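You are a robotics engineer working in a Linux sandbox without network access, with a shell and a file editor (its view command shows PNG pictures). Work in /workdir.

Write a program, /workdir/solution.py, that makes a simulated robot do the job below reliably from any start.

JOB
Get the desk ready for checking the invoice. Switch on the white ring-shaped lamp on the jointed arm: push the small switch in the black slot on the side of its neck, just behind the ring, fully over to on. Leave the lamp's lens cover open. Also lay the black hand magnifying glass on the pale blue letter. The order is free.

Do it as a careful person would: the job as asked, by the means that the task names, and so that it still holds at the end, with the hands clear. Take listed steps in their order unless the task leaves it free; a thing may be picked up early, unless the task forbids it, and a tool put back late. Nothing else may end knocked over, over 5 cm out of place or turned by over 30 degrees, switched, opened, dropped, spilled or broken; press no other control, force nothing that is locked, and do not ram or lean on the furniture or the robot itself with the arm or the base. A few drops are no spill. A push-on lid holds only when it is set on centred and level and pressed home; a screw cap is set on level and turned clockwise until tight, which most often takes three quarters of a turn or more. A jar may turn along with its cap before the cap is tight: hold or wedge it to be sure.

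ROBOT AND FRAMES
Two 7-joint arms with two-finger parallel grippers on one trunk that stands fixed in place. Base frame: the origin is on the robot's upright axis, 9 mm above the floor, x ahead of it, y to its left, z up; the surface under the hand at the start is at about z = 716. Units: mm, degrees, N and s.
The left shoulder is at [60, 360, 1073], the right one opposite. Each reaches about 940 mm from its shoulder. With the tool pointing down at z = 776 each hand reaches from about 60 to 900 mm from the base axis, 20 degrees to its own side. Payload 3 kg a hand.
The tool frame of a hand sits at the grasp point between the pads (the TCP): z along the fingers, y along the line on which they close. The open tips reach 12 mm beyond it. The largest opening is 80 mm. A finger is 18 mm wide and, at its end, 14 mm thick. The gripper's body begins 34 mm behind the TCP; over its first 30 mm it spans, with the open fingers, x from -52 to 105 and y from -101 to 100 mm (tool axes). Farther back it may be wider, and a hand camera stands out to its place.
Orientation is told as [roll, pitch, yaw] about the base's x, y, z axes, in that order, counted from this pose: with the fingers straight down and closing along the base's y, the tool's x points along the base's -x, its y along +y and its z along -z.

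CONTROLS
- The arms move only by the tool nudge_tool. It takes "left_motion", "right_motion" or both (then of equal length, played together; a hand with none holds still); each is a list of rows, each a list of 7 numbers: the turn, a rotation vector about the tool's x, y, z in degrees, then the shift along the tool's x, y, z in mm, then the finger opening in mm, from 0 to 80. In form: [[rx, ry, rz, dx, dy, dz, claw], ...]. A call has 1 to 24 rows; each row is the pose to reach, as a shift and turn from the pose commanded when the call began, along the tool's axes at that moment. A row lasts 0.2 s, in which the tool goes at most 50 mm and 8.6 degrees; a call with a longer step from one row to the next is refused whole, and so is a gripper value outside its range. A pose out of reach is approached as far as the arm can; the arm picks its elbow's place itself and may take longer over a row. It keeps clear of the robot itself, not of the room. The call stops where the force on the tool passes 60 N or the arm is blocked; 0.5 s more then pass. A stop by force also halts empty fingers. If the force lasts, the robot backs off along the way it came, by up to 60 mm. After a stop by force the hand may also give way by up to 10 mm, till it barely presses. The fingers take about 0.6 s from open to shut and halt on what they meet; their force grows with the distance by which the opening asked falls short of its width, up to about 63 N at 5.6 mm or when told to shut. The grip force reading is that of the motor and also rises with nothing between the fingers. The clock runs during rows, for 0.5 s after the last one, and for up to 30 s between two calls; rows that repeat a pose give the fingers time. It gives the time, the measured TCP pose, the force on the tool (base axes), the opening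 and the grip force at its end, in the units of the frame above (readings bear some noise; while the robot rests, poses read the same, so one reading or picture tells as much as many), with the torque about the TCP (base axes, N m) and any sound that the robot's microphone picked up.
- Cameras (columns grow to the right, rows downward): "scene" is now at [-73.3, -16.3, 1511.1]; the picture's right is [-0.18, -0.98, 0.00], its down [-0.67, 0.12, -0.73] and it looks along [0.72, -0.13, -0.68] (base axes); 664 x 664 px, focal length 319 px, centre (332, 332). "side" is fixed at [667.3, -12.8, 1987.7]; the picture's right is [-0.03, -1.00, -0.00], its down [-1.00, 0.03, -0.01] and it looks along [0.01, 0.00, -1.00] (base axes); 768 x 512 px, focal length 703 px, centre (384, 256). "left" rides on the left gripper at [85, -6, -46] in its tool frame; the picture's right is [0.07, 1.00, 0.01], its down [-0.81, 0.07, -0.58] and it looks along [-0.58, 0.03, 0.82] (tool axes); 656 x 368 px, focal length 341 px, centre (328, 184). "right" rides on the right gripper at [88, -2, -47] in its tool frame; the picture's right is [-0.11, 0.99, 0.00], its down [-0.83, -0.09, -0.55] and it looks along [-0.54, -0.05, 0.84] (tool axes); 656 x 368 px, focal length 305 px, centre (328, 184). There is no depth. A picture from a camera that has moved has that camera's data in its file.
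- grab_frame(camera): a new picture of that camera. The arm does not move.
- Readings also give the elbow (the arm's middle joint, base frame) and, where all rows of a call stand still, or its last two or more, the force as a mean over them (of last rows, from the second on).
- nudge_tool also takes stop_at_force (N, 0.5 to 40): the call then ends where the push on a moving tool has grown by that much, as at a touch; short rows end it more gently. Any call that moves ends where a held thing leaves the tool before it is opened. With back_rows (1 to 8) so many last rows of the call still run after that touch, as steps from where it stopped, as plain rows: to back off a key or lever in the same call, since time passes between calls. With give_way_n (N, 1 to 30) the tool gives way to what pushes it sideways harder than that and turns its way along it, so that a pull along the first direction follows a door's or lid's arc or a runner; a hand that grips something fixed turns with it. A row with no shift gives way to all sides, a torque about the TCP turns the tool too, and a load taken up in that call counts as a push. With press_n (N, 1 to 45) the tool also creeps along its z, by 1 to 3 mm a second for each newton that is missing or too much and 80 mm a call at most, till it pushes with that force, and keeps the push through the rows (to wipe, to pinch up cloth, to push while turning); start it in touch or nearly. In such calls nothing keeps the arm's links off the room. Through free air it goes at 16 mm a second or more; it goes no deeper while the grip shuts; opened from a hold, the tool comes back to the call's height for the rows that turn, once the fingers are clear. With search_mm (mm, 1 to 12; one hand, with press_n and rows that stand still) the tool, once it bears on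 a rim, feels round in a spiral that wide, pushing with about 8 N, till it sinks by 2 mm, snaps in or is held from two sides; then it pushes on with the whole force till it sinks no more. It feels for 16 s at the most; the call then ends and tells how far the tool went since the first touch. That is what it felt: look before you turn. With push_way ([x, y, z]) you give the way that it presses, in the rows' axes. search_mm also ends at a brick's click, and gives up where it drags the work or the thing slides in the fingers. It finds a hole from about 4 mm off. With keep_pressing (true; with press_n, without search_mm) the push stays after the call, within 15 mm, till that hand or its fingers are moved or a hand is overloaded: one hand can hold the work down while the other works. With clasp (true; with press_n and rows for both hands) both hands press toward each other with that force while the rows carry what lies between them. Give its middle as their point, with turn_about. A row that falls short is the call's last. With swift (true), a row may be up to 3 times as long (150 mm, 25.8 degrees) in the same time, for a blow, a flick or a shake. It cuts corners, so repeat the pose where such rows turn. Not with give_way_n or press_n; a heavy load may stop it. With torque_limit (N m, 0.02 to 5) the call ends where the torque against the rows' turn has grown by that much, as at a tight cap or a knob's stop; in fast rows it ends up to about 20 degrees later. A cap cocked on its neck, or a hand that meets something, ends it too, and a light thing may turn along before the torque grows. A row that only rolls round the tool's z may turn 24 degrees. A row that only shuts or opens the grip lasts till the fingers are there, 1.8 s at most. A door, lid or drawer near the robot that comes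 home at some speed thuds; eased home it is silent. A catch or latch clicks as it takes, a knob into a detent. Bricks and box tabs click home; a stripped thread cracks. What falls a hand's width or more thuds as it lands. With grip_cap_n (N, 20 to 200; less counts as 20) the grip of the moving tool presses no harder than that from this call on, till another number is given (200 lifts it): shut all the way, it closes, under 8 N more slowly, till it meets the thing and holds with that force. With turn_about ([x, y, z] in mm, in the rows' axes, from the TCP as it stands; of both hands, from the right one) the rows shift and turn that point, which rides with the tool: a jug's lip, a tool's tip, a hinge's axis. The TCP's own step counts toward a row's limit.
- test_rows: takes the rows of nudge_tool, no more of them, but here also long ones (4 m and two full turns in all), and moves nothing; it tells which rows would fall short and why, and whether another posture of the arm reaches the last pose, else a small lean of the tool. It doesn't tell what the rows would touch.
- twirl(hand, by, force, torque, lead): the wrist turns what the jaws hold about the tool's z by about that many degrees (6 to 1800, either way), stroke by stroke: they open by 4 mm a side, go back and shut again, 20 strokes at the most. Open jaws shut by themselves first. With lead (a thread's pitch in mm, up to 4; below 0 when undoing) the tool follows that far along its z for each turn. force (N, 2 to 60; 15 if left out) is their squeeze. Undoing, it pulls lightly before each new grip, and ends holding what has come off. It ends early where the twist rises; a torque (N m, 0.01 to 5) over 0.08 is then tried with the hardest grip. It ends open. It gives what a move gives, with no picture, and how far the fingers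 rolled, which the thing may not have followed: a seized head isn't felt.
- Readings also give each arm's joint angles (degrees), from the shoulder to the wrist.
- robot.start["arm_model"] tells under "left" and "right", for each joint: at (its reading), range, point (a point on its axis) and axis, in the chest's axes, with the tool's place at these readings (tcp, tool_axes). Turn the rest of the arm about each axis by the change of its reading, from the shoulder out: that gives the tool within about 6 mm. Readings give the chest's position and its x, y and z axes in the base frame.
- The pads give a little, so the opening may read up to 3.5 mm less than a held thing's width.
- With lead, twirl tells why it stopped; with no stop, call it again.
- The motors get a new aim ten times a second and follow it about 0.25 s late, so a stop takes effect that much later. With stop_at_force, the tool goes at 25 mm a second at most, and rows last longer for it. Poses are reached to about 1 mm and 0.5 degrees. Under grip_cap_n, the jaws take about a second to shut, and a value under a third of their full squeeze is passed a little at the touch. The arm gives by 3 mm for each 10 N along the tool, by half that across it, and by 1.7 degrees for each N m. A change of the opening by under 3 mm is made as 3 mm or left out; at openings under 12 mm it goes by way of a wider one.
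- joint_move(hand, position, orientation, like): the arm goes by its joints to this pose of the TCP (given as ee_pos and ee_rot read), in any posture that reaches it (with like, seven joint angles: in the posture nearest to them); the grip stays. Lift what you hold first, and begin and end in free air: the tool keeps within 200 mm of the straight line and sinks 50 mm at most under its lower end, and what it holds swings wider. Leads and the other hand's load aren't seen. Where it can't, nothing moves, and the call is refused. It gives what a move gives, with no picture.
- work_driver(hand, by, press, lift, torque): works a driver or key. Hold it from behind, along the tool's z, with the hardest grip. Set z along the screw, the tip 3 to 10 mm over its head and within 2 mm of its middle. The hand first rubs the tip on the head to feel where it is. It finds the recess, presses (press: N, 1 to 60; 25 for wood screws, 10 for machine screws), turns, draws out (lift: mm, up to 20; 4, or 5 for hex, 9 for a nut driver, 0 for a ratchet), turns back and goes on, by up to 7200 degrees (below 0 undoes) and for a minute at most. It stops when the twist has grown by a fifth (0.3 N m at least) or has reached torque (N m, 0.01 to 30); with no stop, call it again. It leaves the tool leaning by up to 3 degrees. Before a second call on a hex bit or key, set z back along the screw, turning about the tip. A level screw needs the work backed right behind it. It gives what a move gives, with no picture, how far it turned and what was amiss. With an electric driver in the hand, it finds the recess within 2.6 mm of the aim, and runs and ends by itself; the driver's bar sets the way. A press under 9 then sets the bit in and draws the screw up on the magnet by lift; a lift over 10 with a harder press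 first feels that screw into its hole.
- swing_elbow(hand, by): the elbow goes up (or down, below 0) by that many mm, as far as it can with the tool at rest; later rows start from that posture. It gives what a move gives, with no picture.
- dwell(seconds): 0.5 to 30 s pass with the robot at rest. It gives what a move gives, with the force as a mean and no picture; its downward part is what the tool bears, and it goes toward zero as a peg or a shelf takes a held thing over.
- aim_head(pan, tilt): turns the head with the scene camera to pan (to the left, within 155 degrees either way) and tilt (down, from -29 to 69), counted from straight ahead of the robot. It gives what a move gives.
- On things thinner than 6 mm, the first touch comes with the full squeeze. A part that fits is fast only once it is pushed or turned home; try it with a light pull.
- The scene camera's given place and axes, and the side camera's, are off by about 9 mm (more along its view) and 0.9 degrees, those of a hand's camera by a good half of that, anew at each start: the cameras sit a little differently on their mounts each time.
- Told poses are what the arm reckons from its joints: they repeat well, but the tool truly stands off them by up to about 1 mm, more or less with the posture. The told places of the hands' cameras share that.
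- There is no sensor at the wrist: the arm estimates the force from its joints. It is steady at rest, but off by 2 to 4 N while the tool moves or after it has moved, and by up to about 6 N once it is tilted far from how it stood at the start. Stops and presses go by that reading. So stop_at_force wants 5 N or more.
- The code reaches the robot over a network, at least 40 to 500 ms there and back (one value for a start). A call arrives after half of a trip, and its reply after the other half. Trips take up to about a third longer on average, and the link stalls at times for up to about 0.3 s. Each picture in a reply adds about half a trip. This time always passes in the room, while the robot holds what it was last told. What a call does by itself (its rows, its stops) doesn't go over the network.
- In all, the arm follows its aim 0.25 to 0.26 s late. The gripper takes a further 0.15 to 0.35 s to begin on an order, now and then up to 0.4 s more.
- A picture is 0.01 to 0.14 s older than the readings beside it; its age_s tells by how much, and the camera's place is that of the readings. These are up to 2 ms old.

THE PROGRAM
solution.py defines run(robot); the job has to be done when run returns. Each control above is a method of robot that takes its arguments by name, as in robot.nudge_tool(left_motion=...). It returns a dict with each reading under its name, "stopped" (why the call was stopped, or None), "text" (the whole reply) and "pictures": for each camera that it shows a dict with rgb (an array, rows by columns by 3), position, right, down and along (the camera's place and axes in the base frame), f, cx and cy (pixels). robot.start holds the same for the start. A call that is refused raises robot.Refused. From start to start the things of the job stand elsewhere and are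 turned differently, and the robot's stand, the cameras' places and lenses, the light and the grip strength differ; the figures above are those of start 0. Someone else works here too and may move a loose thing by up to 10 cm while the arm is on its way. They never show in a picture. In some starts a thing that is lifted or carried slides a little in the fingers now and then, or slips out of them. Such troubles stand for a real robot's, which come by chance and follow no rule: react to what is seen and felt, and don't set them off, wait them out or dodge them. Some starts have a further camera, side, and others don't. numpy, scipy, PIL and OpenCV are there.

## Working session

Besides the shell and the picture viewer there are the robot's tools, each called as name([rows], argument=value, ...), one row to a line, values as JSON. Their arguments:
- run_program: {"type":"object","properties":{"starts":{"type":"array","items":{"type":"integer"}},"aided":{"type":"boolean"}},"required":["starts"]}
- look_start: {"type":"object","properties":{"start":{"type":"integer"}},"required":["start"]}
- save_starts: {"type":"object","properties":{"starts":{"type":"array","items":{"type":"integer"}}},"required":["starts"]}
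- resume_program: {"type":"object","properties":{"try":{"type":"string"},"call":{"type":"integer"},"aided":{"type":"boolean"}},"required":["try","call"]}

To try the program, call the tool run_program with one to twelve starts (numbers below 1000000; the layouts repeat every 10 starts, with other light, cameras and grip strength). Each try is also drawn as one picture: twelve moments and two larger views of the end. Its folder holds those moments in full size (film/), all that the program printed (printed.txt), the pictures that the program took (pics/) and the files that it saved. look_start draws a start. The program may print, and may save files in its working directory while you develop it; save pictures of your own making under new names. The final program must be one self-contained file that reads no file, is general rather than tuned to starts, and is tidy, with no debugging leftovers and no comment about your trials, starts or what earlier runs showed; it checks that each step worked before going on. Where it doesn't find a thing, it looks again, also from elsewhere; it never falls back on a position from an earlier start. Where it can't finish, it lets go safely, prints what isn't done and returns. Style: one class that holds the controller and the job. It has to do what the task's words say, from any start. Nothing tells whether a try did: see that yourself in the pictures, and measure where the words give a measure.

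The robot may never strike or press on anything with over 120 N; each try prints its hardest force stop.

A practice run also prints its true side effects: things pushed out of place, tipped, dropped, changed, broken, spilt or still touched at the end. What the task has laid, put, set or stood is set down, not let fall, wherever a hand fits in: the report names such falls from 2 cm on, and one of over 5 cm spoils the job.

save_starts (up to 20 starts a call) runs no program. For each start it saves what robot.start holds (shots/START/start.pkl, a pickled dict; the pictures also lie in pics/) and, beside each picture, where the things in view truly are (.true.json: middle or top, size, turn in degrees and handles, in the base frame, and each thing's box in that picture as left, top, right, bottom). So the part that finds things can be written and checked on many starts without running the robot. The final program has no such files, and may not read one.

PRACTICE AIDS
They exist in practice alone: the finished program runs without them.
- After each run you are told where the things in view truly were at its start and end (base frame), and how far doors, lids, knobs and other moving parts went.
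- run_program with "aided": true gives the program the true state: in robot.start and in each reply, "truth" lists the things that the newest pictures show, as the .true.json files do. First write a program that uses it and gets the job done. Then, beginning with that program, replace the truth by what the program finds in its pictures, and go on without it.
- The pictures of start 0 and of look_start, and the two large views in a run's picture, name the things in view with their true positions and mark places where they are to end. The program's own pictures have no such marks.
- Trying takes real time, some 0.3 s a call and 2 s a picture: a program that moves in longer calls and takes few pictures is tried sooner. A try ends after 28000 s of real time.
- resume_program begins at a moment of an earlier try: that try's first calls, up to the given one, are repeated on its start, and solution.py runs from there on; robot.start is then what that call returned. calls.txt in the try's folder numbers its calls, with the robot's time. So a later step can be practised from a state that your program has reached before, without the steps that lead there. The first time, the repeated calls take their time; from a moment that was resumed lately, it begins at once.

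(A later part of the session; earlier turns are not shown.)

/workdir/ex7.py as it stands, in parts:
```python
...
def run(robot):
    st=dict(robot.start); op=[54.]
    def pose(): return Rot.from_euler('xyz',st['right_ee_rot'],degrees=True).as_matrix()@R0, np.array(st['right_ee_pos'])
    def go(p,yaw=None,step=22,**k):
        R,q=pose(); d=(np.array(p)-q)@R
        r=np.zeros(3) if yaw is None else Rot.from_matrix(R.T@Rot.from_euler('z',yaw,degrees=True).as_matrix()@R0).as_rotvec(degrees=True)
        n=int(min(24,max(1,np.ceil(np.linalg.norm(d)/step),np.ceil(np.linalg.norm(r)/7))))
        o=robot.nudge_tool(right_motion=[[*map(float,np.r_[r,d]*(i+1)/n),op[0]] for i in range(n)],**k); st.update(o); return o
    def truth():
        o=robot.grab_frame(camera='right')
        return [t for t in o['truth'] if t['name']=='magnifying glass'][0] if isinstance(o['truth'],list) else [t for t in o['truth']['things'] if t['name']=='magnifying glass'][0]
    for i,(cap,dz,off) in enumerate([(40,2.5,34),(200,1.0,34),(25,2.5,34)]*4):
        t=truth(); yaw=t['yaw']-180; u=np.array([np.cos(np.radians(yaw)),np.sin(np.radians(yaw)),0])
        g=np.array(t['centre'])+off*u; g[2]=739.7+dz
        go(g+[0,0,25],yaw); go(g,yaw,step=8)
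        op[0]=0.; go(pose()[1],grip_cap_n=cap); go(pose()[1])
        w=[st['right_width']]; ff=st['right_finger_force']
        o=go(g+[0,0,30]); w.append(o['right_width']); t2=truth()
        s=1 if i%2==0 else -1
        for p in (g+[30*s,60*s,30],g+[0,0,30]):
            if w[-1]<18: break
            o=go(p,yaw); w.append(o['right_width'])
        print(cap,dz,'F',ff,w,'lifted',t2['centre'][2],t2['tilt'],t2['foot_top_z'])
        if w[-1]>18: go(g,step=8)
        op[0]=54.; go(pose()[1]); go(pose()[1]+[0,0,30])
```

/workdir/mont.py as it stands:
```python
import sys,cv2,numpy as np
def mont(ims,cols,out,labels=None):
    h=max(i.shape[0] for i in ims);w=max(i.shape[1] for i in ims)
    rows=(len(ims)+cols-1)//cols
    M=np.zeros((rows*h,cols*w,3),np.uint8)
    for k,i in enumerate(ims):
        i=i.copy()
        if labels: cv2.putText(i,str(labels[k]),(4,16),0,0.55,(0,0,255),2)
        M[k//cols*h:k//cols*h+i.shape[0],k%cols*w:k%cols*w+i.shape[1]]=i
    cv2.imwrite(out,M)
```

run_program(starts=[30,31,32,33,34,35,36,37,38,39,40,44])

```text
start 30: the program ran to its end; ended at 133 s after 95 calls; force stops 0; side effects: none; picture: runs/017_start30/film.png
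truly, at the start (base frame, mm): magnifier lamp switch middle [833.0, 175.0, 1076.0], slid to 0.0 (shut 0.0, open 14.0); magnifying glass middle [503.0, -452.0, 725.0], turned 75.0 degrees; blue letter middle [764.0, -176.0, 719.0], turned -2.0 degrees; magnifier lamp lens cover middle [762.0, 85.0, 1067.0], turned to 104.6 degrees (shut 0.0, open 110.0)
truly, at the end (base frame, mm): magnifier lamp switch middle [825.0, 168.0, 1049.0], slid to 14.0 (shut 0.0, open 14.0); magnifying glass middle [762.0, -156.0, 729.0], turned -91.0 degrees; blue letter middle [767.0, -174.0, 719.0], turned 0.0 degrees
truly, parts that move: magnifier lamp switch slides from 0 (shut) to 14 (open) mm: 0 at the start, 0 to 14 on the way, 14 at the end; magnifier lamp lens cover turns from 0 (shut) to 110 (open) degrees: 104.6 at the start, 104.3 to 104.6 on the way, 104.3 at the end; magnifier lamp upper arm turns from -15 (shut) to 85 (open) degrees: -15 at the start, -15 to -14.9 on the way, -14.9 at the end; magnifier lamp head turns from -80 (shut) to 40 (open) degrees: 10 at the start, 9.9 to 10 on the way, 9.9 at the end; letter scale pan slides from -2 (shut) to 52 (open) mm: 35.7 at the start, 35.7 to 52 on the way, 52 at the end; radio power switch slides from 0 (shut) to 14 (open) mm: 0 at the start, 0 to 0 on the way, 0 at the end; radio volume dial turns from 0 (shut) to 240 (open) degrees: 0 at the start, 0 to 0 on the way, 0 at the end; radio tuning dial turns from 0 (shut) to 280 (open) degrees: 35 at the start, 35 to 35 on the way, 35 at the end
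The lamp is switched on.
The magnifying glass lies on the blue letter.

start 31: the program ran to its end; ended at 109 s after 94 calls; force stops 0; side effects: none; picture: runs/017_start31/film.png
truly, at the start (base frame, mm): magnifier lamp switch middle [875.0, 112.0, 1087.0], slid to 0.0 (shut 0.0, open 14.0); magnifying glass middle [667.0, -386.0, 737.0], turned 98.0 degrees; blue letter middle [808.0, -316.0, 730.0], turned -7.0 degrees; magnifier lamp lens cover middle [808.0, 20.0, 1079.0], turned to 104.9 degrees (shut 0.0, open 110.0); magnifier lamp head middle [852.0, 54.0, 976.0], turned to 10.0 degrees (shut -80.0, open 40.0); magnifier lamp upper arm middle [1014.0, 178.0, 1174.0], turned to -15.0 degrees (shut -15.0, open 85.0); letter scale pan middle [812.0, 98.0, 851.0], slid to 35.9 (shut -2.0, open 52.0)
truly, at the end (base frame, mm): magnifier lamp switch middle [869.0, 106.0, 1066.0], slid to 14.0 (shut 0.0, open 14.0); magnifying glass middle [814.0, -314.0, 741.0], turned 101.0 degrees; blue letter middle [809.0, -314.0, 730.0], turned -6.0 degrees
truly, parts that move: magnifier lamp switch slides from 0 (shut) to 14 (open) mm: 0 at the start, 0 to 14 on the way, 14 at the end; magnifier lamp lens cover turns from 0 (shut) to 110 (open) degrees: 104.9 at the start, 104.7 to 104.9 on the way, 104.7 at the end; magnifier lamp head turns from -80 (shut) to 40 (open) degrees: 10 at the start, 10 to 10 on the way, 10 at the end; magnifier lamp upper arm turns from -15 (shut) to 85 (open) degrees: -15 at the start, -15 to -14.9 on the way, -14.9 at the end; letter scale pan slides from -2 (shut) to 52 (open) mm: 35.9 at the start, 35.9 to 46.2 on the way, 46.2 at the end; radio power switch slides from 0 (shut) to 14 (open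) mm: 0 at the start, 0 to 0 on the way, 0 at the end; radio volume dial turns from 0 (shut) to 240 (open) degrees: 0 at the start, 0 to 0 on the way, 0 at the end; radio tuning dial turns from 0 (shut) to 280 (open) degrees: 35 at the start, 35 to 35 on the way, 35 at the end
The lamp is switched on.
The magnifying glass lies on the blue letter.

start 32: the program ran to its end; ended at 106 s after 96 calls; force stops 0; side effects: none; picture: runs/017_start32/film.png
truly, at the start (base frame, mm): magnifier lamp switch middle [801.0, 269.0, 1079.0], slid to 0.0 (shut 0.0, open 14.0); magnifying glass middle [533.0, -310.0, 729.0], turned 1.0 degrees; blue letter middle [765.0, -128.0, 722.0], turned -92.0 degrees; magnifier lamp lens cover middle [740.0, 171.0, 1070.0], turned to 103.6 degrees (shut 0.0, open 110.0); magnifier lamp upper arm middle [934.0, 345.0, 1166.0], turned to -15.0 degrees (shut -15.0, open 85.0); magnifier lamp head middle [782.0, 209.0, 969.0], turned to 10.0 degrees (shut -80.0, open 40.0)
truly, at the end (base frame, mm): magnifier lamp switch middle [793.0, 262.0, 1052.0], slid to 14.0 (shut 0.0, open 14.0); magnifying glass middle [772.0, -125.0, 733.0], turned 59.0 degrees; blue letter middle [768.0, -127.0, 722.0], turned -90.0 degrees
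truly, parts that move: magnifier lamp switch slides from 0 (shut) to 14 (open) mm: 0 at the start, 0 to 14 on the way, 14 at the end; magnifier lamp lens cover turns from 0 (shut) to 110 (open) degrees: 103.6 at the start, 103.4 to 103.6 on the way, 103.4 at the end; magnifier lamp upper arm turns from -15 (shut) to 85 (open) degrees: -15 at the start, -15 to -15 on the way, -15 at the end; magnifier lamp head turns from -80 (shut) to 40 (open) degrees: 10 at the start, 9.8 to 10 on the way, 9.8 at the end; letter scale pan slides from -2 (shut) to 52 (open) mm: 35.9 at the start, 35.9 to 52 on the way, 52 at the end; radio power switch slides from 0 (shut) to 14 (open) mm: 0 at the start, 0 to 0 on the way, 0 at the end; radio volume dial turns from 0 (shut) to 240 (open) degrees: 0 at the start, 0 to 0 on the way, 0 at the end; radio tuning dial turns from 0 (shut) to 280 (open) degrees: 35 at the start, 35 to 35 on the way, 35 at the end
The lamp is switched on.
The magnifying glass lies on the blue letter.

start 33: the program ran to its end; ended at 120 s after 108 calls; force stops 0; side effects: none; picture: runs/017_start33/film.png
truly, at the start (base frame, mm): magnifier lamp switch middle [815.0, 272.0, 1089.0], slid to 0.0 (shut 0.0, open 14.0); magnifying glass middle [565.0, 26.0, 738.0], turned -82.0 degrees; blue letter middle [780.0, -110.0, 732.0], turned -89.0 degrees; magnifier lamp lens cover middle [752.0, 171.0, 1074.0], turned to 98.2 degrees (shut 0.0, open 110.0); magnifier lamp head middle [797.0, 211.0, 978.0], turned to 10.0 degrees (shut -80.0, open 40.0)
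truly, at the end (base frame, mm): magnifier lamp switch middle [811.0, 265.0, 1072.0], slid to 14.0 (shut 0.0, open 14.0); magnifying glass middle [565.0, 26.0, 738.0], turned -82.0 degrees; blue letter middle [783.0, -109.0, 732.0], turned -88.0 degrees
truly, parts that move: magnifier lamp switch slides from 0 (shut) to 14 (open) mm: 0 at the start, 0 to 14 on the way, 14 at the end; magnifier lamp lens cover turns from 0 (shut) to 110 (open) degrees: 98.2 at the start, 98.1 to 103 on the way, 103 at the end; magnifier lamp head turns from -80 (shut) to 40 (open) degrees: 10 at the start, 10 to 10 on the way, 10 at the end; magnifier lamp upper arm turns from -15 (shut) to 85 (open) degrees: -15 at the start, -15 to -14.9 on the way, -14.9 at the end; letter scale pan slides from -2 (shut) to 52 (open) mm: 35.5 at the start, 35.5 to 40.3 on the way, 40.3 at the end; radio power switch slides from 0 (shut) to 14 (open) mm: 0 at the start, 0 to 0 on the way, 0 at the end; radio volume dial turns from 0 (shut) to 240 (open) degrees: 0 at the start, 0 to 0 on the way, 0 at the end; radio tuning dial turns from 0 (shut) to 280 (open) degrees: 35 at the start, 35 to 35 on the way, 35 at the end
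The lamp is switched on.
Not done: laying the magnifying glass on the blue letter (the arm can't take it to the letter).

start 34: the program ran to its end; ended at 191 s after 190 calls; force stops 0; side effects: none; picture: runs/017_start34/film.png
truly, at the start (base frame, mm): magnifier lamp switch middle [738.0, -491.0, 1089.0], slid to 0.0 (shut 0.0, open 14.0); magnifying glass middle [167.0, -817.0, 738.0], turned -139.0 degrees; blue letter middle [394.0, -767.0, 732.0], turned -36.0 degrees; magnifier lamp lens cover middle [627.0, -512.0, 1083.0], turned to 107.0 degrees (shut 0.0, open 110.0); magnifier lamp head middle [681.0, -517.0, 978.0], turned to 10.0 degrees (shut -80.0, open 40.0); magnifier lamp upper arm middle [883.0, -539.0, 1176.0], turned to -15.0 degrees (shut -15.0, open 85.0)
truly, at the end (base frame, mm): magnifier lamp switch middle [728.0, -490.0, 1062.0], slid to 14.0 (shut 0.0, open 14.0); magnifying glass middle [372.0, -763.0, 743.0], turned -59.0 degrees; blue letter middle [396.0, -767.0, 732.0], turned -35.0 degrees; magnifier lamp lens cover middle [623.0, -511.0, 1066.0], turned to 106.8 degrees (shut 0.0, open 110.0); magnifier lamp head middle [679.0, -517.0, 963.0], turned to 9.9 degrees (shut -80.0, open 40.0)
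truly, parts that move: magnifier lamp switch slides from 0 (shut) to 14 (open) mm: 0 at the start, 0 to 14 on the way, 14 at the end; magnifier lamp lens cover turns from 0 (shut) to 110 (open) degrees: 107 at the start, 106.8 to 107 on the way, 106.8 at the end; magnifier lamp head turns from -80 (shut) to 40 (open) degrees: 10 at the start, 9.9 to 10 on the way, 9.9 at the end; magnifier lamp upper arm turns from -15 (shut) to 85 (open) degrees: -15 at the start, -15 to -14.9 on the way, -14.9 at the end; letter scale pan slides from -2 (shut) to 52 (open) mm: 35.9 at the start, 35.9 to 52 on the way, 52 at the end; radio power switch slides from 0 (shut) to 14 (open) mm: 0 at the start, 0 to 0 on the way, 0 at the end; radio volume dial turns from 0 (shut) to 240 (open) degrees: 0 at the start, 0 to 0 on the way, 0 at the end; radio tuning dial turns from 0 (shut) to 280 (open) degrees: 35 at the start, 35 to 35 on the way, 35 at the end
The lamp is switched on.
The magnifying glass lies on the blue letter.

start 35: the program ran to its end; ended at 104 s after 93 calls; force stops 0; side effects: none; picture: runs/017_start35/film.png
truly, at the start (base frame, mm): magnifier lamp switch middle [695.0, 299.0, 1087.0], slid to 0.0 (shut 0.0, open 14.0); magnifying glass middle [404.0, -172.0, 737.0], turned 153.0 degrees; blue letter middle [653.0, -80.0, 730.0], turned 89.0 degrees; magnifier lamp lens cover middle [630.0, 205.0, 1078.0], turned to 104.3 degrees (shut 0.0, open 110.0); magnifier lamp upper arm middle [833.0, 367.0, 1174.0], turned to -15.0 degrees (shut -15.0, open 85.0); magnifier lamp head middle [674.0, 240.0, 976.0], turned to 10.0 degrees (shut -80.0, open 40.0); letter scale pan middle [633.0, 288.0, 851.0], slid to 35.9 (shut -2.0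, open 52.0)
truly, at the end (base frame, mm): magnifier lamp switch middle [689.0, 292.0, 1060.0], slid to 14.0 (shut 0.0, open 14.0); magnifying glass middle [635.0, -67.0, 741.0], turned -78.0 degrees; blue letter middle [656.0, -78.0, 730.0], turned 90.0 degrees
truly, parts that move: magnifier lamp switch slides from 0 (shut) to 14 (open) mm: 0 at the start, 0 to 14 on the way, 14 at the end; magnifier lamp lens cover turns from 0 (shut) to 110 (open) degrees: 104.3 at the start, 104.1 to 104.3 on the way, 104.1 at the end; magnifier lamp upper arm turns from -15 (shut) to 85 (open) degrees: -15 at the start, -15 to -14.9 on the way, -14.9 at the end; magnifier lamp head turns from -80 (shut) to 40 (open) degrees: 10 at the start, 9.9 to 10 on the way, 9.9 at the end; letter scale pan slides from -2 (shut) to 52 (open) mm: 35.9 at the start, 35.9 to 52 on the way, 52 at the end; radio power switch slides from 0 (shut) to 14 (open) mm: 0 at the start, 0 to 0 on the way, 0 at the end; radio volume dial turns from 0 (shut) to 240 (open) degrees: 0 at the start, 0 to 0 on the way, 0 at the end; radio tuning dial turns from 0 (shut) to 280 (open) degrees: 35 at the start, 35 to 35 on the way, 35 at the end
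The lamp is switched on.
The magnifying glass lies on the blue letter.

start 36: the program ran to its end; ended at 103 s after 91 calls; force stops 0; side effects: none; picture: runs/017_start36/film.png
truly, at the start (base frame, mm): magnifier lamp switch middle [809.0, 219.0, 1080.0], slid to 0.0 (shut 0.0, open 14.0); magnifying glass middle [504.0, -233.0, 730.0], turned 31.0 degrees; blue letter middle [741.0, -148.0, 723.0], turned -89.0 degrees; magnifier lamp lens cover middle [742.0, 124.0, 1070.0], turned to 102.1 degrees (shut 0.0, open 110.0); magnifier lamp head middle [787.0, 160.0, 970.0], turned to 10.0 degrees (shut -80.0, open 40.0)
truly, at the end (base frame, mm): magnifier lamp switch middle [805.0, 213.0, 1064.0], slid to 14.0 (shut 0.0, open 14.0); magnifying glass middle [748.0, -150.0, 735.0], turned 65.0 degrees; blue letter middle [744.0, -147.0, 723.0], turned -88.0 degrees
truly, parts that move: magnifier lamp switch slides from 0 (shut) to 14 (open) mm: 0 at the start, 0 to 14 on the way, 14 at the end; magnifier lamp lens cover turns from 0 (shut) to 110 (open) degrees: 102.1 at the start, 101.9 to 102.1 on the way, 101.9 at the end; magnifier lamp head turns from -80 (shut) to 40 (open) degrees: 10 at the start, 10 to 10 on the way, 10 at the end; magnifier lamp upper arm turns from -15 (shut) to 85 (open) degrees: -15 at the start, -15 to -14.6 on the way, -14.6 at the end; letter scale pan slides from -2 (shut) to 52 (open) mm: 35.5 at the start, 35.5 to 40.6 on the way, 40.6 at the end; radio power switch slides from 0 (shut) to 14 (open) mm: 0 at the start, 0 to 0 on the way, 0 at the end; radio volume dial turns from 0 (shut) to 240 (open) degrees: 0 at the start, 0 to 0 on the way, 0 at the end; radio tuning dial turns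 from 0 (shut) to 280 (open) degrees: 35 at the start, 35 to 35 on the way, 35 at the end
The lamp is switched on.
The magnifying glass lies on the blue letter.

start 37: the program ran to its end; ended at 109 s after 93 calls; force stops 0; side effects: none; picture: runs/017_start37/film.png
truly, at the start (base frame, mm): magnifier lamp switch middle [667.0, 388.0, 1076.0], slid to 0.0 (shut 0.0, open 14.0); magnifying glass middle [446.0, -244.0, 726.0], turned 95.0 degrees; blue letter middle [649.0, 23.0, 719.0], turned -76.0 degrees; magnifier lamp lens cover middle [607.0, 289.0, 1066.0], turned to 102.4 degrees (shut 0.0, open 110.0); magnifier lamp upper arm middle [800.0, 464.0, 1163.0], turned to -15.0 degrees (shut -15.0, open 85.0); magnifier lamp head middle [649.0, 328.0, 966.0], turned to 10.0 degrees (shut -80.0, open 40.0)
truly, at the end (base frame, mm): magnifier lamp switch middle [663.0, 382.0, 1058.0], slid to 14.0 (shut 0.0, open 14.0); magnifying glass middle [644.0, 16.0, 730.0], turned -49.0 degrees; blue letter middle [651.0, 24.0, 719.0], turned -75.0 degrees; magnifier lamp lens cover middle [607.0, 287.0, 1059.0], turned to 102.2 degrees (shut 0.0, open 110.0); magnifier lamp upper arm middle [799.0, 462.0, 1159.0], turned to -14.8 degrees (shut -15.0, open 85.0)
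truly, parts that move: magnifier lamp switch slides from 0 (shut) to 14 (open) mm: 0 at the start, 0 to 14 on the way, 14 at the end; magnifier lamp lens cover turns from 0 (shut) to 110 (open) degrees: 102.4 at the start, 102.2 to 102.4 on the way, 102.2 at the end; magnifier lamp upper arm turns from -15 (shut) to 85 (open) degrees: -15 at the start, -15 to -14.8 on the way, -14.8 at the end; magnifier lamp head turns from -80 (shut) to 40 (open) degrees: 10 at the start, 10 to 10 on the way, 10 at the end; letter scale pan slides from -2 (shut) to 52 (open) mm: 35.4 at the start, 35.4 to 42.1 on the way, 42.1 at the end; radio power switch slides from 0 (shut) to 14 (open) mm: 0 at the start, 0 to 0 on the way, 0 at the end; radio volume dial turns from 0 (shut) to 240 (open) degrees: 0 at the start, 0 to 0 on the way, 0 at the end; radio tuning dial turns from 0 (shut) to 280 (open) degrees: 35 at the start, 35 to 35 on the way, 35 at the end
The lamp is switched on.
The magnifying glass lies on the blue letter.

start 38: the program ran to its end; ended at 136 s after 120 calls; force stops 0; side effects: none; picture: runs/017_start38/film.png
truly, at the start (base frame, mm): magnifier lamp switch middle [901.0, 67.0, 1082.0], slid to 0.0 (shut 0.0, open 14.0); magnifying glass middle [579.0, -380.0, 731.0], turned -148.0 degrees; blue letter middle [806.0, -308.0, 725.0], turned -94.0 degrees; magnifier lamp lens cover middle [827.0, -21.0, 1073.0], turned to 104.4 degrees (shut 0.0, open 110.0); magnifier lamp head middle [874.0, 10.0, 971.0], turned to 10.0 degrees (shut -80.0, open 40.0)
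truly, at the end (base frame, mm): magnifier lamp switch middle [896.0, 60.0, 1065.0], slid to 14.0 (shut 0.0, open 14.0); magnifying glass middle [804.0, -298.0, 736.0], turned -89.0 degrees; blue letter middle [809.0, -307.0, 725.0], turned -92.0 degrees
truly, parts that move: magnifier lamp switch slides from 0 (shut) to 14 (open) mm: 0 at the start, 0 to 14 on the way, 14 at the end; magnifier lamp lens cover turns from 0 (shut) to 110 (open) degrees: 104.4 at the start, 104.2 to 104.4 on the way, 104.2 at the end; magnifier lamp head turns from -80 (shut) to 40 (open) degrees: 10 at the start, 10 to 10 on the way, 10 at the end; magnifier lamp upper arm turns from -15 (shut) to 85 (open) degrees: -15 at the start, -15 to -14.9 on the way, -14.9 at the end; letter scale pan slides from -2 (shut) to 52 (open) mm: 35.5 at the start, 35.5 to 39.9 on the way, 39.9 at the end; radio power switch slides from 0 (shut) to 14 (open) mm: 0 at the start, 0 to 0 on the way, 0 at the end; radio volume dial turns from 0 (shut) to 240 (open) degrees: 0 at the start, 0 to 0 on the way, 0 at the end; radio tuning dial turns from 0 (shut) to 280 (open) degrees: 35 at the start, 35 to 35 on the way, 35 at the end
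The lamp is switched on.
The magnifying glass lies on the blue letter.

start 39: the program ran to its end; ended at 131 s after 91 calls; force stops 0; side effects: none; picture: runs/017_start39/film.png
truly, at the start (base frame, mm): magnifier lamp switch middle [813.0, 315.0, 1076.0], slid to 0.0 (shut 0.0, open 14.0); magnifying glass middle [535.0, -235.0, 726.0], turned 31.0 degrees; blue letter middle [761.0, -125.0, 720.0], turned -3.0 degrees; magnifier lamp lens cover middle [746.0, 217.0, 1062.0], turned to 98.6 degrees (shut 0.0, open 110.0); magnifier lamp head middle [792.0, 256.0, 966.0], turned to 10.0 degrees (shut -80.0, open 40.0); magnifier lamp upper arm middle [948.0, 387.0, 1163.0], turned to -15.0 degrees (shut -15.0, open 85.0); letter scale pan middle [752.0, 300.0, 840.0], slid to 35.5 (shut -2.0, open 52.0)
truly, at the end (base frame, mm): magnifier lamp switch middle [808.0, 310.0, 1060.0], slid to 14.0 (shut 0.0, open 14.0); magnifying glass middle [766.0, -121.0, 730.0], turned -36.0 degrees; blue letter middle [763.0, -123.0, 720.0], turned -2.0 degrees
truly, parts that move: magnifier lamp switch slides from 0 (shut) to 14 (open) mm: 0 at the start, 0 to 14 on the way, 14 at the end; magnifier lamp lens cover turns from 0 (shut) to 110 (open) degrees: 98.6 at the start, 98.3 to 98.6 on the way, 98.3 at the end; magnifier lamp head turns from -80 (shut) to 40 (open) degrees: 10 at the start, 10 to 10 on the way, 10 at the end; magnifier lamp upper arm turns from -15 (shut) to 85 (open) degrees: -15 at the start, -15 to -14.9 on the way, -14.9 at the end; letter scale pan slides from -2 (shut) to 52 (open) mm: 35.5 at the start, 35.5 to 40.5 on the way, 40.5 at the end; radio power switch slides from 0 (shut) to 14 (open) mm: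 0 at the start, 0 to 0 on the way, 0 at the end; radio volume dial turns from 0 (shut) to 240 (open) degrees: 0 at the start, 0 to 0 on the way, 0 at the end; radio tuning dial turns from 0 (shut) to 280 (open) degrees: 35 at the start, 35 to 35 on the way, 35 at the end
The lamp is switched on.
The magnifying glass lies on the blue letter.

start 40: the program ran to its end; ended at 143 s after 112 calls; force stops 0; side effects: none; picture: runs/017_start40/film.png
truly, at the start (base frame, mm): magnifier lamp switch middle [833.0, 175.0, 1076.0], slid to 0.0 (shut 0.0, open 14.0); magnifying glass middle [503.0, -452.0, 725.0], turned 75.0 degrees; blue letter middle [764.0, -176.0, 719.0], turned -2.0 degrees; magnifier lamp lens cover middle [762.0, 85.0, 1067.0], turned to 104.6 degrees (shut 0.0, open 110.0); magnifier lamp head middle [807.0, 117.0, 965.0], turned to 10.0 degrees (shut -80.0, open 40.0)
truly, at the end (base frame, mm): magnifier lamp switch middle [825.0, 168.0, 1049.0], slid to 14.0 (shut 0.0, open 14.0); magnifying glass middle [760.0, -162.0, 729.0], turned 131.0 degrees; blue letter middle [767.0, -174.0, 719.0], turned -1.0 degrees
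truly, parts that move: magnifier lamp switch slides from 0 (shut) to 14 (open) mm: 0 at the start, 0 to 14 on the way, 14 at the end; magnifier lamp lens cover turns from 0 (shut) to 110 (open) degrees: 104.6 at the start, 104.3 to 104.6 on the way, 104.3 at the end; magnifier lamp head turns from -80 (shut) to 40 (open) degrees: 10 at the start, 9.9 to 10 on the way, 9.9 at the end; magnifier lamp upper arm turns from -15 (shut) to 85 (open) degrees: -15 at the start, -15 to -14.9 on the way, -14.9 at the end; letter scale pan slides from -2 (shut) to 52 (open) mm: 35.7 at the start, 35.7 to 52 on the way, 52 at the end; radio power switch slides from 0 (shut) to 14 (open) mm: 0 at the start, 0 to 0 on the way, 0 at the end; radio volume dial turns from 0 (shut) to 240 (open) degrees: 0 at the start, 0 to 0 on the way, 0 at the end; radio tuning dial turns from 0 (shut) to 280 (open) degrees: 35 at the start, 35 to 35 on the way, 35 at the end
The lamp is switched on.
The magnifying glass lies on the blue letter.

start 44: the program ran to its end; ended at 260 s after 191 calls; force stops 0; side effects: stamp paid was pushed out of place; stamp received was pushed out of place; letter in was pushed out of place; picture: runs/017_start44/film.png
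truly, at the start (base frame, mm): magnifier lamp switch middle [738.0, -491.0, 1089.0], slid to 0.0 (shut 0.0, open 14.0); magnifying glass middle [167.0, -817.0, 738.0], turned -139.0 degrees; blue letter middle [394.0, -767.0, 732.0], turned -36.0 degrees; magnifier lamp lens cover middle [627.0, -512.0, 1083.0], turned to 107.0 degrees (shut 0.0, open 110.0); magnifier lamp head middle [681.0, -518.0, 978.0], turned to 10.0 degrees (shut -80.0, open 40.0)
truly, at the end (base frame, mm): magnifier lamp switch middle [728.0, -491.0, 1062.0], slid to 14.0 (shut 0.0, open 14.0); magnifying glass middle [497.0, -796.0, 744.0], turned 12.0 degrees; blue letter middle [502.0, -803.0, 733.0], turned -10.0 degrees; magnifier lamp lens cover middle [623.0, -512.0, 1065.0], turned to 106.5 degrees (shut 0.0, open 110.0); small cabinet door middle [540.0, 817.0, 1079.0], turned to 10.3 degrees (shut 0.0, open 95.0); magnifier lamp head middle [680.0, -518.0, 963.0], turned to 9.9 degrees (shut -80.0, open 40.0)
truly, parts that move: magnifier lamp switch slides from 0 (shut) to 14 (open) mm: 0 at the start, 0 to 14 on the way, 14 at the end; magnifier lamp lens cover turns from 0 (shut) to 110 (open) degrees: 107 at the start, 106.5 to 107 on the way, 106.5 at the end; magnifier lamp head turns from -80 (shut) to 40 (open) degrees: 10 at the start, 9.9 to 10 on the way, 9.9 at the end; small cabinet door turns from 0 (shut) to 95 (open) degrees: 10.3 at the start, 10.3 to 10.3 on the way, 10.3 at the end; magnifier lamp upper arm turns from -15 (shut) to 85 (open) degrees: -15 at the start, -15 to -14.8 on the way, -14.8 at the end; letter scale pan slides from -2 (shut) to 52 (open) mm: 35.9 at the start, 35.9 to 52 on the way, 52 at the end; radio power switch slides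 from 0 (shut) to 14 (open) mm: 0 at the start, 0 to 0 on the way, 0 at the end; radio volume dial turns from 0 (shut) to 240 (open) degrees: 0 at the start, 0 to 0 on the way, 0 at the end
The lamp is switched on.
The magnifying glass lies on the blue letter.
```

```bash
cd /workdir; cat > sp.py <<'EOF'
import sys,glob,cv2,json,numpy as np
from mont import mont
# montage of a try's own pictures from call number A on
r,a,b,cols=sys.argv[1],int(sys.argv[2]),int(sys.argv[3]),int(sys.argv[4])
fs=[f for f in sorted(glob.glob(f'runs/{r}/pics/*.png')) if a<=int(f.split('/')[-1][:3])<=b]
w=1500//cols
mont([cv2.resize(cv2.imread(f),(w,w*368//656),interpolation=cv2.INTER_AREA) for f in fs],cols,'v/a.png',[f.split('/')[-1][:-4] for f in fs])
EOF
python sp.py 017_start33 40 200 4
```

```text
(no output)
```

View /workdir/v/a.png

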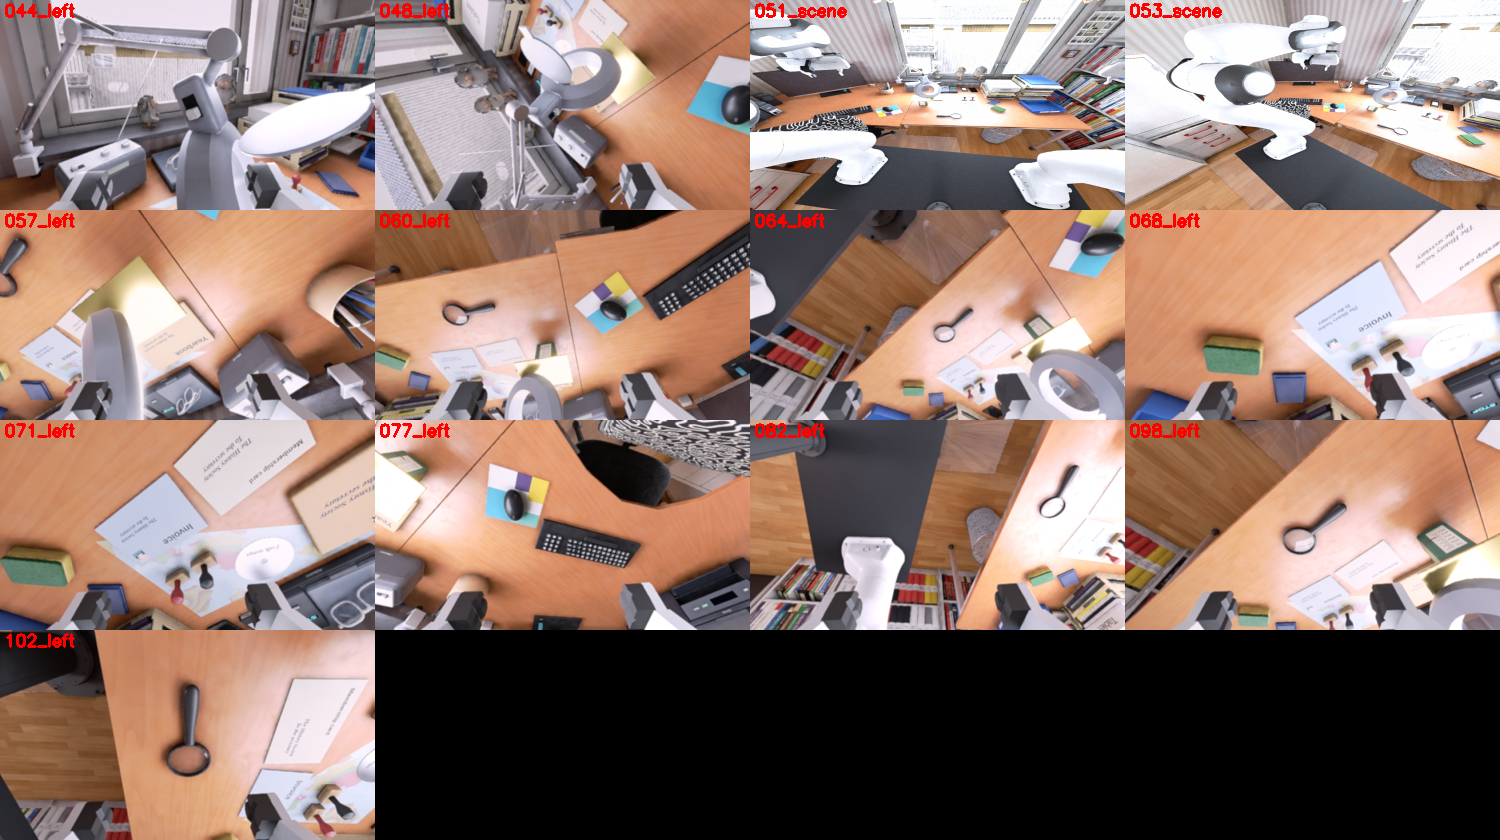

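```bash
cd /workdir && python sp.py 017_start44 60 200 5
```

```text
(no output)
```

View /workdir/v/a.png

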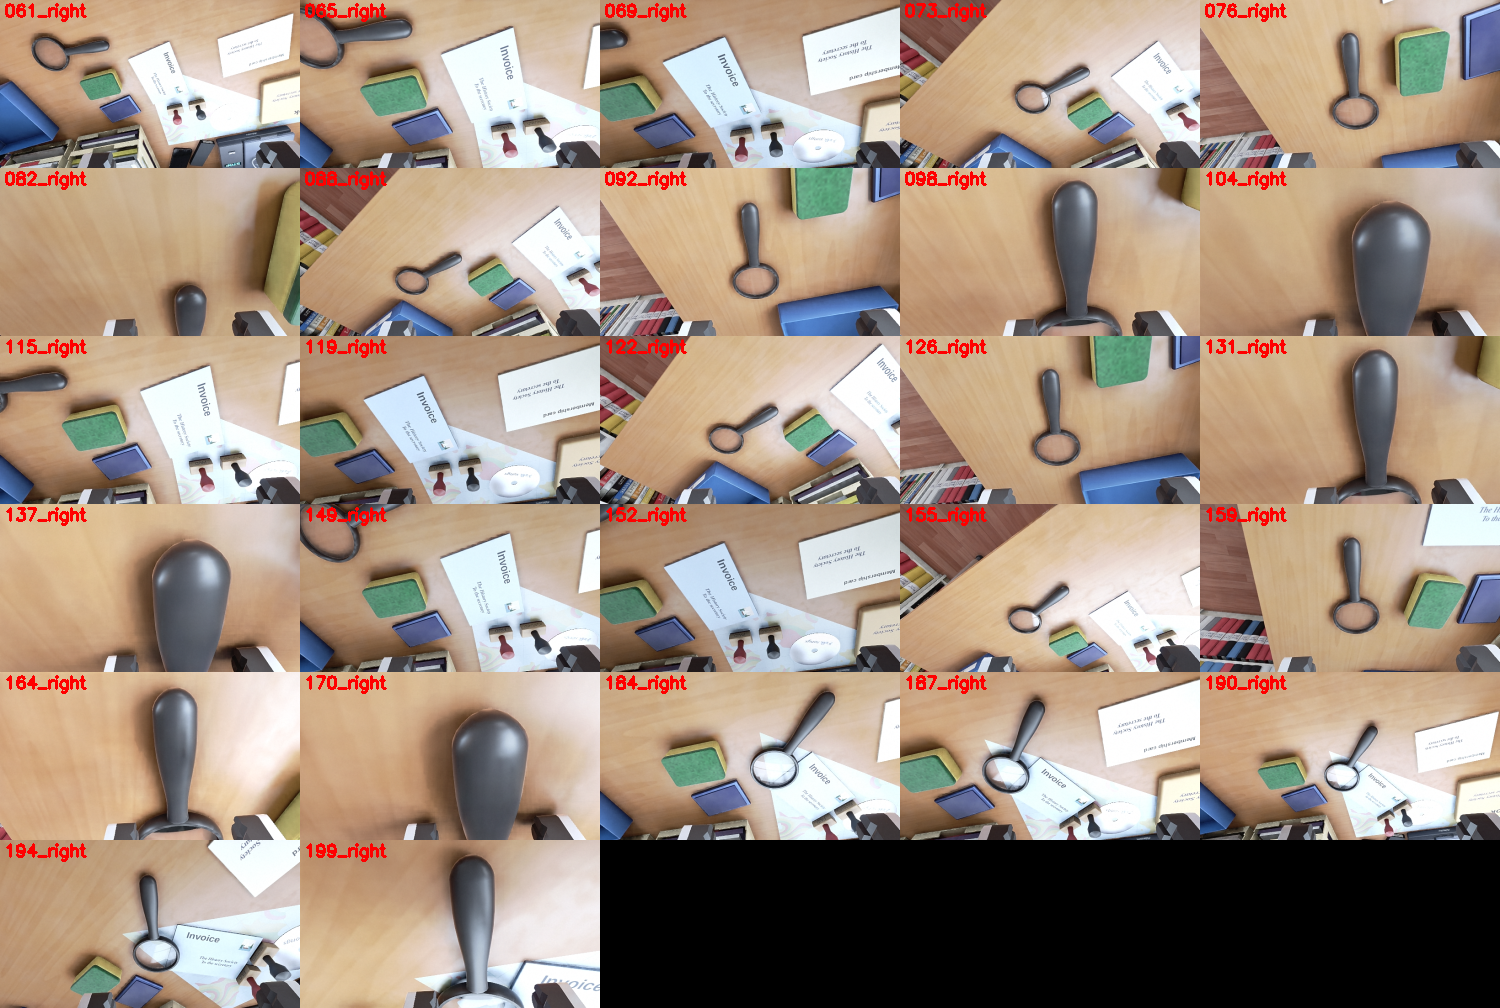

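```bash
cd /workdir && cat > noop.py <<'EOF'
def run(robot):
    s=robot.start
    for h in ('left','right'): print(h,s.get(h+'_ee_pos'),s.get(h+'_ee_rot'),s.get(h+'_width'),s.get(h+'_ft_force'),s.get(h+'_elbow'))
    o=robot.grab_frame(camera='right'); T=o['truth'] if isinstance(o['truth'],list) else o['truth']['things']
    print([t for t in T if t['name']=='magnifying glass'])
EOF
cp noop.py solution.py; sed -n 135,162p runs/017_start44/calls.txt | tr '\n' ';'; ls runs/017_start44/film; echo; sed -n 46,80p runs/017_start33/calls.txt | tr '\n' ';'
```

```text
135 177.3 s test_rows;136 178.8 s nudge_tool;137 180.7 s nudge_tool;138 181.0 s grab_frame;139 185.1 s nudge_tool;140 186.2 s nudge_tool;141 187.7 s nudge_tool;142 188.7 s nudge_tool;143 189.0 s grab_frame;144 191.6 s nudge_tool;145 192.6 s nudge_tool;146 194.0 s nudge_tool;147 196.4 s nudge_tool;148 198.9 s nudge_tool;149 202.9 s nudge_tool;150 203.9 s nudge_tool;151 205.3 s nudge_tool;152 207.1 s nudge_tool;153 207.5 s test_rows;154 209.5 s nudge_tool;155 209.8 s grab_frame;156 210.4 s test_rows;157 212.2 s nudge_tool;158 212.5 s grab_frame;159 213.9 s test_rows;160 215.6 s nudge_tool;161 215.9 s grab_frame;162 216.4 s test_rows;00_0s.png
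01_12s.png
02_40s.png
03_55s.png
04_70s.png
05_87s.png
06_110s.png
07_130s.png
08_156s.png
09_186s.png
10_230s.png
11_260s.png

46 60.6 s test_rows;47 63.9 s nudge_tool;48 64.2 s grab_frame;49 65.4 s test_rows;50 68.3 s nudge_tool;51 68.5 s grab_frame;52 69.7 s test_rows;53 71.8 s nudge_tool;54 72.2 s grab_frame;55 73.4 s test_rows;56 77.0 s nudge_tool;57 77.2 s grab_frame;58 77.6 s test_rows;59 79.4 s nudge_tool;60 79.7 s grab_frame;61 82.5 s test_rows;62 86.7 s nudge_tool;63 89.2 s nudge_tool;64 89.5 s grab_frame;65 90.6 s test_rows;66 93.4 s nudge_tool;67 96.5 s nudge_tool;68 96.8 s grab_frame;69 98.1 s test_rows;70 98.4 s test_rows;71 98.7 s test_rows;72 98.9 s test_rows;73 99.2 s test_rows;74 99.5 s test_rows;75 99.7 s test_rows;76 100.0 s test_rows;77 100.3 s test_rows;78 100.6 s test_rows;79 100.8 s test_rows;80 101.1 s test_rows;
```

resume_program(try="017_start44", call=147, aided=true)

```text
start 44: the program ran to its end; ended at 197 s after 1 calls; force stops 0; side effects: top magnifier is still touched; picture: runs/018_start44/film.png
truly, at the start (base frame, mm): magnifier lamp switch middle [738.0, -491.0, 1089.0], slid to 0.0 (shut 0.0, open 14.0); magnifying glass middle [167.0, -817.0, 738.0], turned -139.0 degrees; blue letter middle [394.0, -767.0, 732.0], turned -36.0 degrees; magnifier lamp lens cover middle [627.0, -512.0, 1083.0], turned to 107.0 degrees (shut 0.0, open 110.0); magnifier lamp head middle [681.0, -518.0, 978.0], turned to 10.0 degrees (shut -80.0, open 40.0)
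truly, at the end (base frame, mm): magnifier lamp switch middle [728.0, -490.0, 1062.0], slid to 14.0 (shut 0.0, open 14.0); magnifying glass middle [261.0, -646.0, 762.0], turned -92.0 degrees; blue letter middle [396.0, -766.0, 732.0], turned -35.0 degrees; sponge middle [269.0, -864.0, 746.0]; cream letter middle [553.0, -583.0, 731.0], turned -129.0 degrees; paid stamp middle [495.0, -837.0, 765.0], turned -134.0 degrees; received stamp middle [541.0, -789.0, 764.0], turned -134.0 degrees; ink pad middle [353.0, -930.0, 735.0], turned -123.0 degrees; desk pad middle [637.0, -672.0, 728.0], turned -134.0 degrees; small cabinet door middle [540.0, 817.0, 1079.0], turned to 10.3 degrees (shut 0.0, open 95.0); music disc middle [671.0, -783.0, 732.0], turned -153.0 degrees; letter scale middle [683.0, -464.0, 768.0], turned -133.0 degrees; letter scale pan middle [681.0, -462.0, 836.0], slid to 52.0 (shut -2.0, open 52.0)
truly, parts that move: magnifier lamp switch slides from 0 (shut) to 14 (open) mm: 0 at the start, 0 to 14 on the way, 14 at the end; magnifier lamp lens cover turns from 0 (shut) to 110 (open) degrees: 107 at the start, 106.7 to 107 on the way, 106.7 at the end; magnifier lamp head turns from -80 (shut) to 40 (open) degrees: 10 at the start, 9.9 to 10 on the way, 9.9 at the end; small cabinet door turns from 0 (shut) to 95 (open) degrees: 10.3 at the start, 10.3 to 10.3 on the way, 10.3 at the end; magnifier lamp upper arm turns from -15 (shut) to 85 (open) degrees: -15 at the start, -15 to -14.8 on the way, -14.8 at the end; letter scale pan slides from -2 (shut) to 52 (open) mm: 35.9 at the start, 35.9 to 52 on the way, 52 at the end; radio power switch slides from 0 (shut) to 14 (open) mm: 0 at the start, 0 to 0 on the way, 0 at the end; radio volume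 dial turns from 0 (shut) to 240 (open) degrees: 0 at the start, 0 to 0 on the way, 0 at the end
left [404.6, 520.7, 1292.8] [0.0, -0.2, 25.1] 80.0 [1.3, -0.5, 1.0] [-47.8, 433.0, 1372.9]
right [262.2, -614.9, 779.0] [-0.2, -0.2, -91.8] 22.5 [-2.0, -0.4, -2.1] [156.9, -464.1, 1367.0]
[{'name': 'magnifying glass', 'centre': [261.0, -646.0, 762.0], 'size': [197.0, 88.0, 18.0], 'yaw': -92.0, 'tilt': 14, 'foot_top_z': [729.0, 795.0], 'handles': [[262.0, -598.0, 774.0]]}]
```

resume_program(try="017_start44", call=146, aided=true)

```text
start 44: the program ran to its end; ended at 195 s after 1 calls; force stops 0; side effects: top magnifier is still touched; picture: runs/019_start44/film.png
truly, at the start (base frame, mm): magnifier lamp switch middle [738.0, -491.0, 1089.0], slid to 0.0 (shut 0.0, open 14.0); magnifying glass middle [167.0, -817.0, 738.0], turned -139.0 degrees; blue letter middle [394.0, -767.0, 732.0], turned -36.0 degrees; magnifier lamp lens cover middle [627.0, -512.0, 1083.0], turned to 107.0 degrees (shut 0.0, open 110.0); magnifier lamp head middle [681.0, -518.0, 978.0], turned to 10.0 degrees (shut -80.0, open 40.0)
truly, at the end (base frame, mm): magnifier lamp switch middle [728.0, -490.0, 1062.0], slid to 14.0 (shut 0.0, open 14.0); magnifying glass middle [167.0, -776.0, 764.0], turned -122.0 degrees; blue letter middle [396.0, -766.0, 732.0], turned -35.0 degrees; sponge middle [269.0, -864.0, 746.0]; ink pad middle [353.0, -930.0, 735.0], turned -123.0 degrees; paid stamp middle [495.0, -837.0, 765.0], turned -134.0 degrees; received stamp middle [541.0, -789.0, 764.0], turned -134.0 degrees; small cabinet door middle [540.0, 817.0, 1079.0], turned to 10.3 degrees (shut 0.0, open 95.0); cream letter middle [553.0, -583.0,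 731.0], turned -129.0 degrees; in tray middle [51.0, -1157.0, 753.0], turned -128.0 degrees
truly, parts that move: magnifier lamp switch slides from 0 (shut) to 14 (open) mm: 0 at the start, 0 to 14 on the way, 14 at the end; magnifier lamp lens cover turns from 0 (shut) to 110 (open) degrees: 107 at the start, 106.7 to 107 on the way, 106.7 at the end; magnifier lamp head turns from -80 (shut) to 40 (open) degrees: 10 at the start, 9.9 to 10 on the way, 9.9 at the end; small cabinet door turns from 0 (shut) to 95 (open) degrees: 10.3 at the start, 10.3 to 10.3 on the way, 10.3 at the end; magnifier lamp upper arm turns from -15 (shut) to 85 (open) degrees: -15 at the start, -15 to -14.8 on the way, -14.8 at the end; letter scale pan slides from -2 (shut) to 52 (open) mm: 35.9 at the start, 35.9 to 52 on the way, 52 at the end; radio power switch slides from 0 (shut) to 14 (open) mm: 0 at the start, 0 to 0 on the way, 0 at the end; radio volume dial turns from 0 (shut) to 240 (open) degrees: 0 at the start, 0 to 0 on the way, 0 at the end
left [404.5, 520.9, 1292.7] [0.0, -0.2, 25.1] 80.0 [2.0, -0.3, -0.2] [-47.8, 433.0, 1372.9]
right [184.0, -750.0, 779.1] [0.2, -0.1, -122.2] 22.5 [0.5, -0.3, -1.7] [137.9, -517.1, 1349.0]
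[{'name': 'magnifying glass', 'centre': [167.0, -776.0, 764.0], 'size': [197.0, 88.0, 18.0], 'yaw': -122.0, 'tilt': 11, 'foot_top_z': [735.0, 792.0], 'handles': [[192.0, -735.0, 773.0]]}]
```

```bash
cd /workdir; python - <<'EOF'
s=open('ex7.py').read()
s=s[:s.index('    for i,(cap')]+'''    for i,(cap,dz,off) in enumerate([(40,2.5,32),(200,2.0,32),(200,2.0,12)]*4):
        t=truth(); yaw=t['yaw']; u=-np.array([np.cos(np.radians(yaw)),np.sin(np.radians(yaw)),0])
        g=np.array(t['centre'])+off*u; g[2]=741.8+dz
        go(g+[0,0,25],yaw); go(g,yaw,step=8)
        op[0]=0.; go(pose()[1],grip_cap_n=cap); go(pose()[1]); truth()
        w=[st['right_width']]; ff=st['right_finger_force']; tl=[]
        for p in (g+[0,0,34],g+[20,50,34],g+[0,0,34]):
            if w[-1]<w[0]-3: break
            o=go(p,yaw); w.append(o['right_width']); tl.append(truth()['tilt'])
        print(cap,off,'F',ff,w,'tilt',tl)
        if w[-1]>w[0]-3: go(g,step=8)
        op[0]=54.; go(pose()[1]); go(pose()[1]+[0,0,30])
'''
open('solution.py','w').write(s); open('ex10.py','w').write(s)
EOF
```

```text
(no output)
```

resume_program(try="017_start44", call=143, aided=true)

```text
start 44: the program ran to its end; ended at 374 s after 165 calls; force stops 0; side effects: none; picture: runs/020_start44/film.png
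truly, at the start (base frame, mm): magnifier lamp switch middle [738.0, -491.0, 1089.0], slid to 0.0 (shut 0.0, open 14.0); magnifying glass middle [167.0, -817.0, 738.0], turned -139.0 degrees; blue letter middle [394.0, -767.0, 732.0], turned -36.0 degrees; magnifier lamp lens cover middle [627.0, -512.0, 1083.0], turned to 107.0 degrees (shut 0.0, open 110.0); magnifier lamp head middle [681.0, -518.0, 978.0], turned to 10.0 degrees (shut -80.0, open 40.0)
truly, at the end (base frame, mm): magnifier lamp switch middle [728.0, -490.0, 1062.0], slid to 14.0 (shut 0.0, open 14.0); magnifying glass middle [173.0, -772.0, 738.0], turned -122.0 degrees; blue letter middle [396.0, -766.0, 732.0], turned -35.0 degrees; sponge middle [269.0, -864.0, 746.0]; ink pad middle [353.0, -930.0, 735.0], turned -123.0 degrees; paid stamp middle [495.0, -837.0, 765.0], turned -134.0 degrees; received stamp middle [541.0, -789.0, 764.0], turned -134.0 degrees; small cabinet door middle [540.0, 817.0, 1079.0], turned to 10.3 degrees (shut 0.0, open 95.0); cream letter middle [553.0, -583.0, 731.0], turned -129.0 degrees; in tray middle [51.0, -1157.0, 753.0], turned -128.0 degrees
truly, parts that move: magnifier lamp switch slides from 0 (shut) to 14 (open) mm: 0 at the start, 0 to 14 on the way, 14 at the end; magnifier lamp lens cover turns from 0 (shut) to 110 (open) degrees: 107 at the start, 106.7 to 107 on the way, 106.7 at the end; magnifier lamp head turns from -80 (shut) to 40 (open) degrees: 10 at the start, 9.9 to 10 on the way, 9.9 at the end; small cabinet door turns from 0 (shut) to 95 (open) degrees: 10.3 at the start, 10.3 to 10.3 on the way, 10.3 at the end; magnifier lamp upper arm turns from -15 (shut) to 85 (open) degrees: -15 at the start, -15 to -14.8 on the way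, -14.8 at the end; letter scale pan slides from -2 (shut) to 52 (open) mm: 35.9 at the start, 35.9 to 52 on the way, 52 at the end; radio power switch slides from 0 (shut) to 14 (open) mm: 0 at the start, 0 to 0 on the way, 0 at the end; radio volume dial turns from 0 (shut) to 240 (open) degrees: 0 at the start, 0 to 0 on the way, 0 at the end
40 32 F 37.0 [22.5, 22.5, 22.5, 22.5] tilt [1, 1, 1]
200 32 F 68.4 [22.3, 22.3, 22.3, 22.3] tilt [0, 1, 1]
200 12 F 67.8 [18.4, 0.0] tilt [0]
40 32 F 40.1 [22.5, 22.5, 22.5, 22.5] tilt [0, 0, 0]
200 32 F 68.1 [22.3, 0.0] tilt [0]
200 12 F 67.7 [18.4, 18.4, 18.4, 18.4] tilt [1, 0, 0]
40 32 F 40.0 [22.5, 22.5, 22.5, 22.5] tilt [0, 0, 3]
200 32 F 68.0 [22.3, 22.3, 22.3, 22.3] tilt [1, 0, 0]
200 12 F 68.3 [18.4, 0.0] tilt [0]
40 32 F 39.9 [22.5, 22.5, 22.5, 22.5] tilt [0, 0, 0]
200 32 F 67.6 [22.3, 22.3, 22.3, 22.3] tilt [0, 1, 0]
200 12 F 68.1 [18.4, 18.4, 18.4, 18.4] tilt [0, 0, 0]
```

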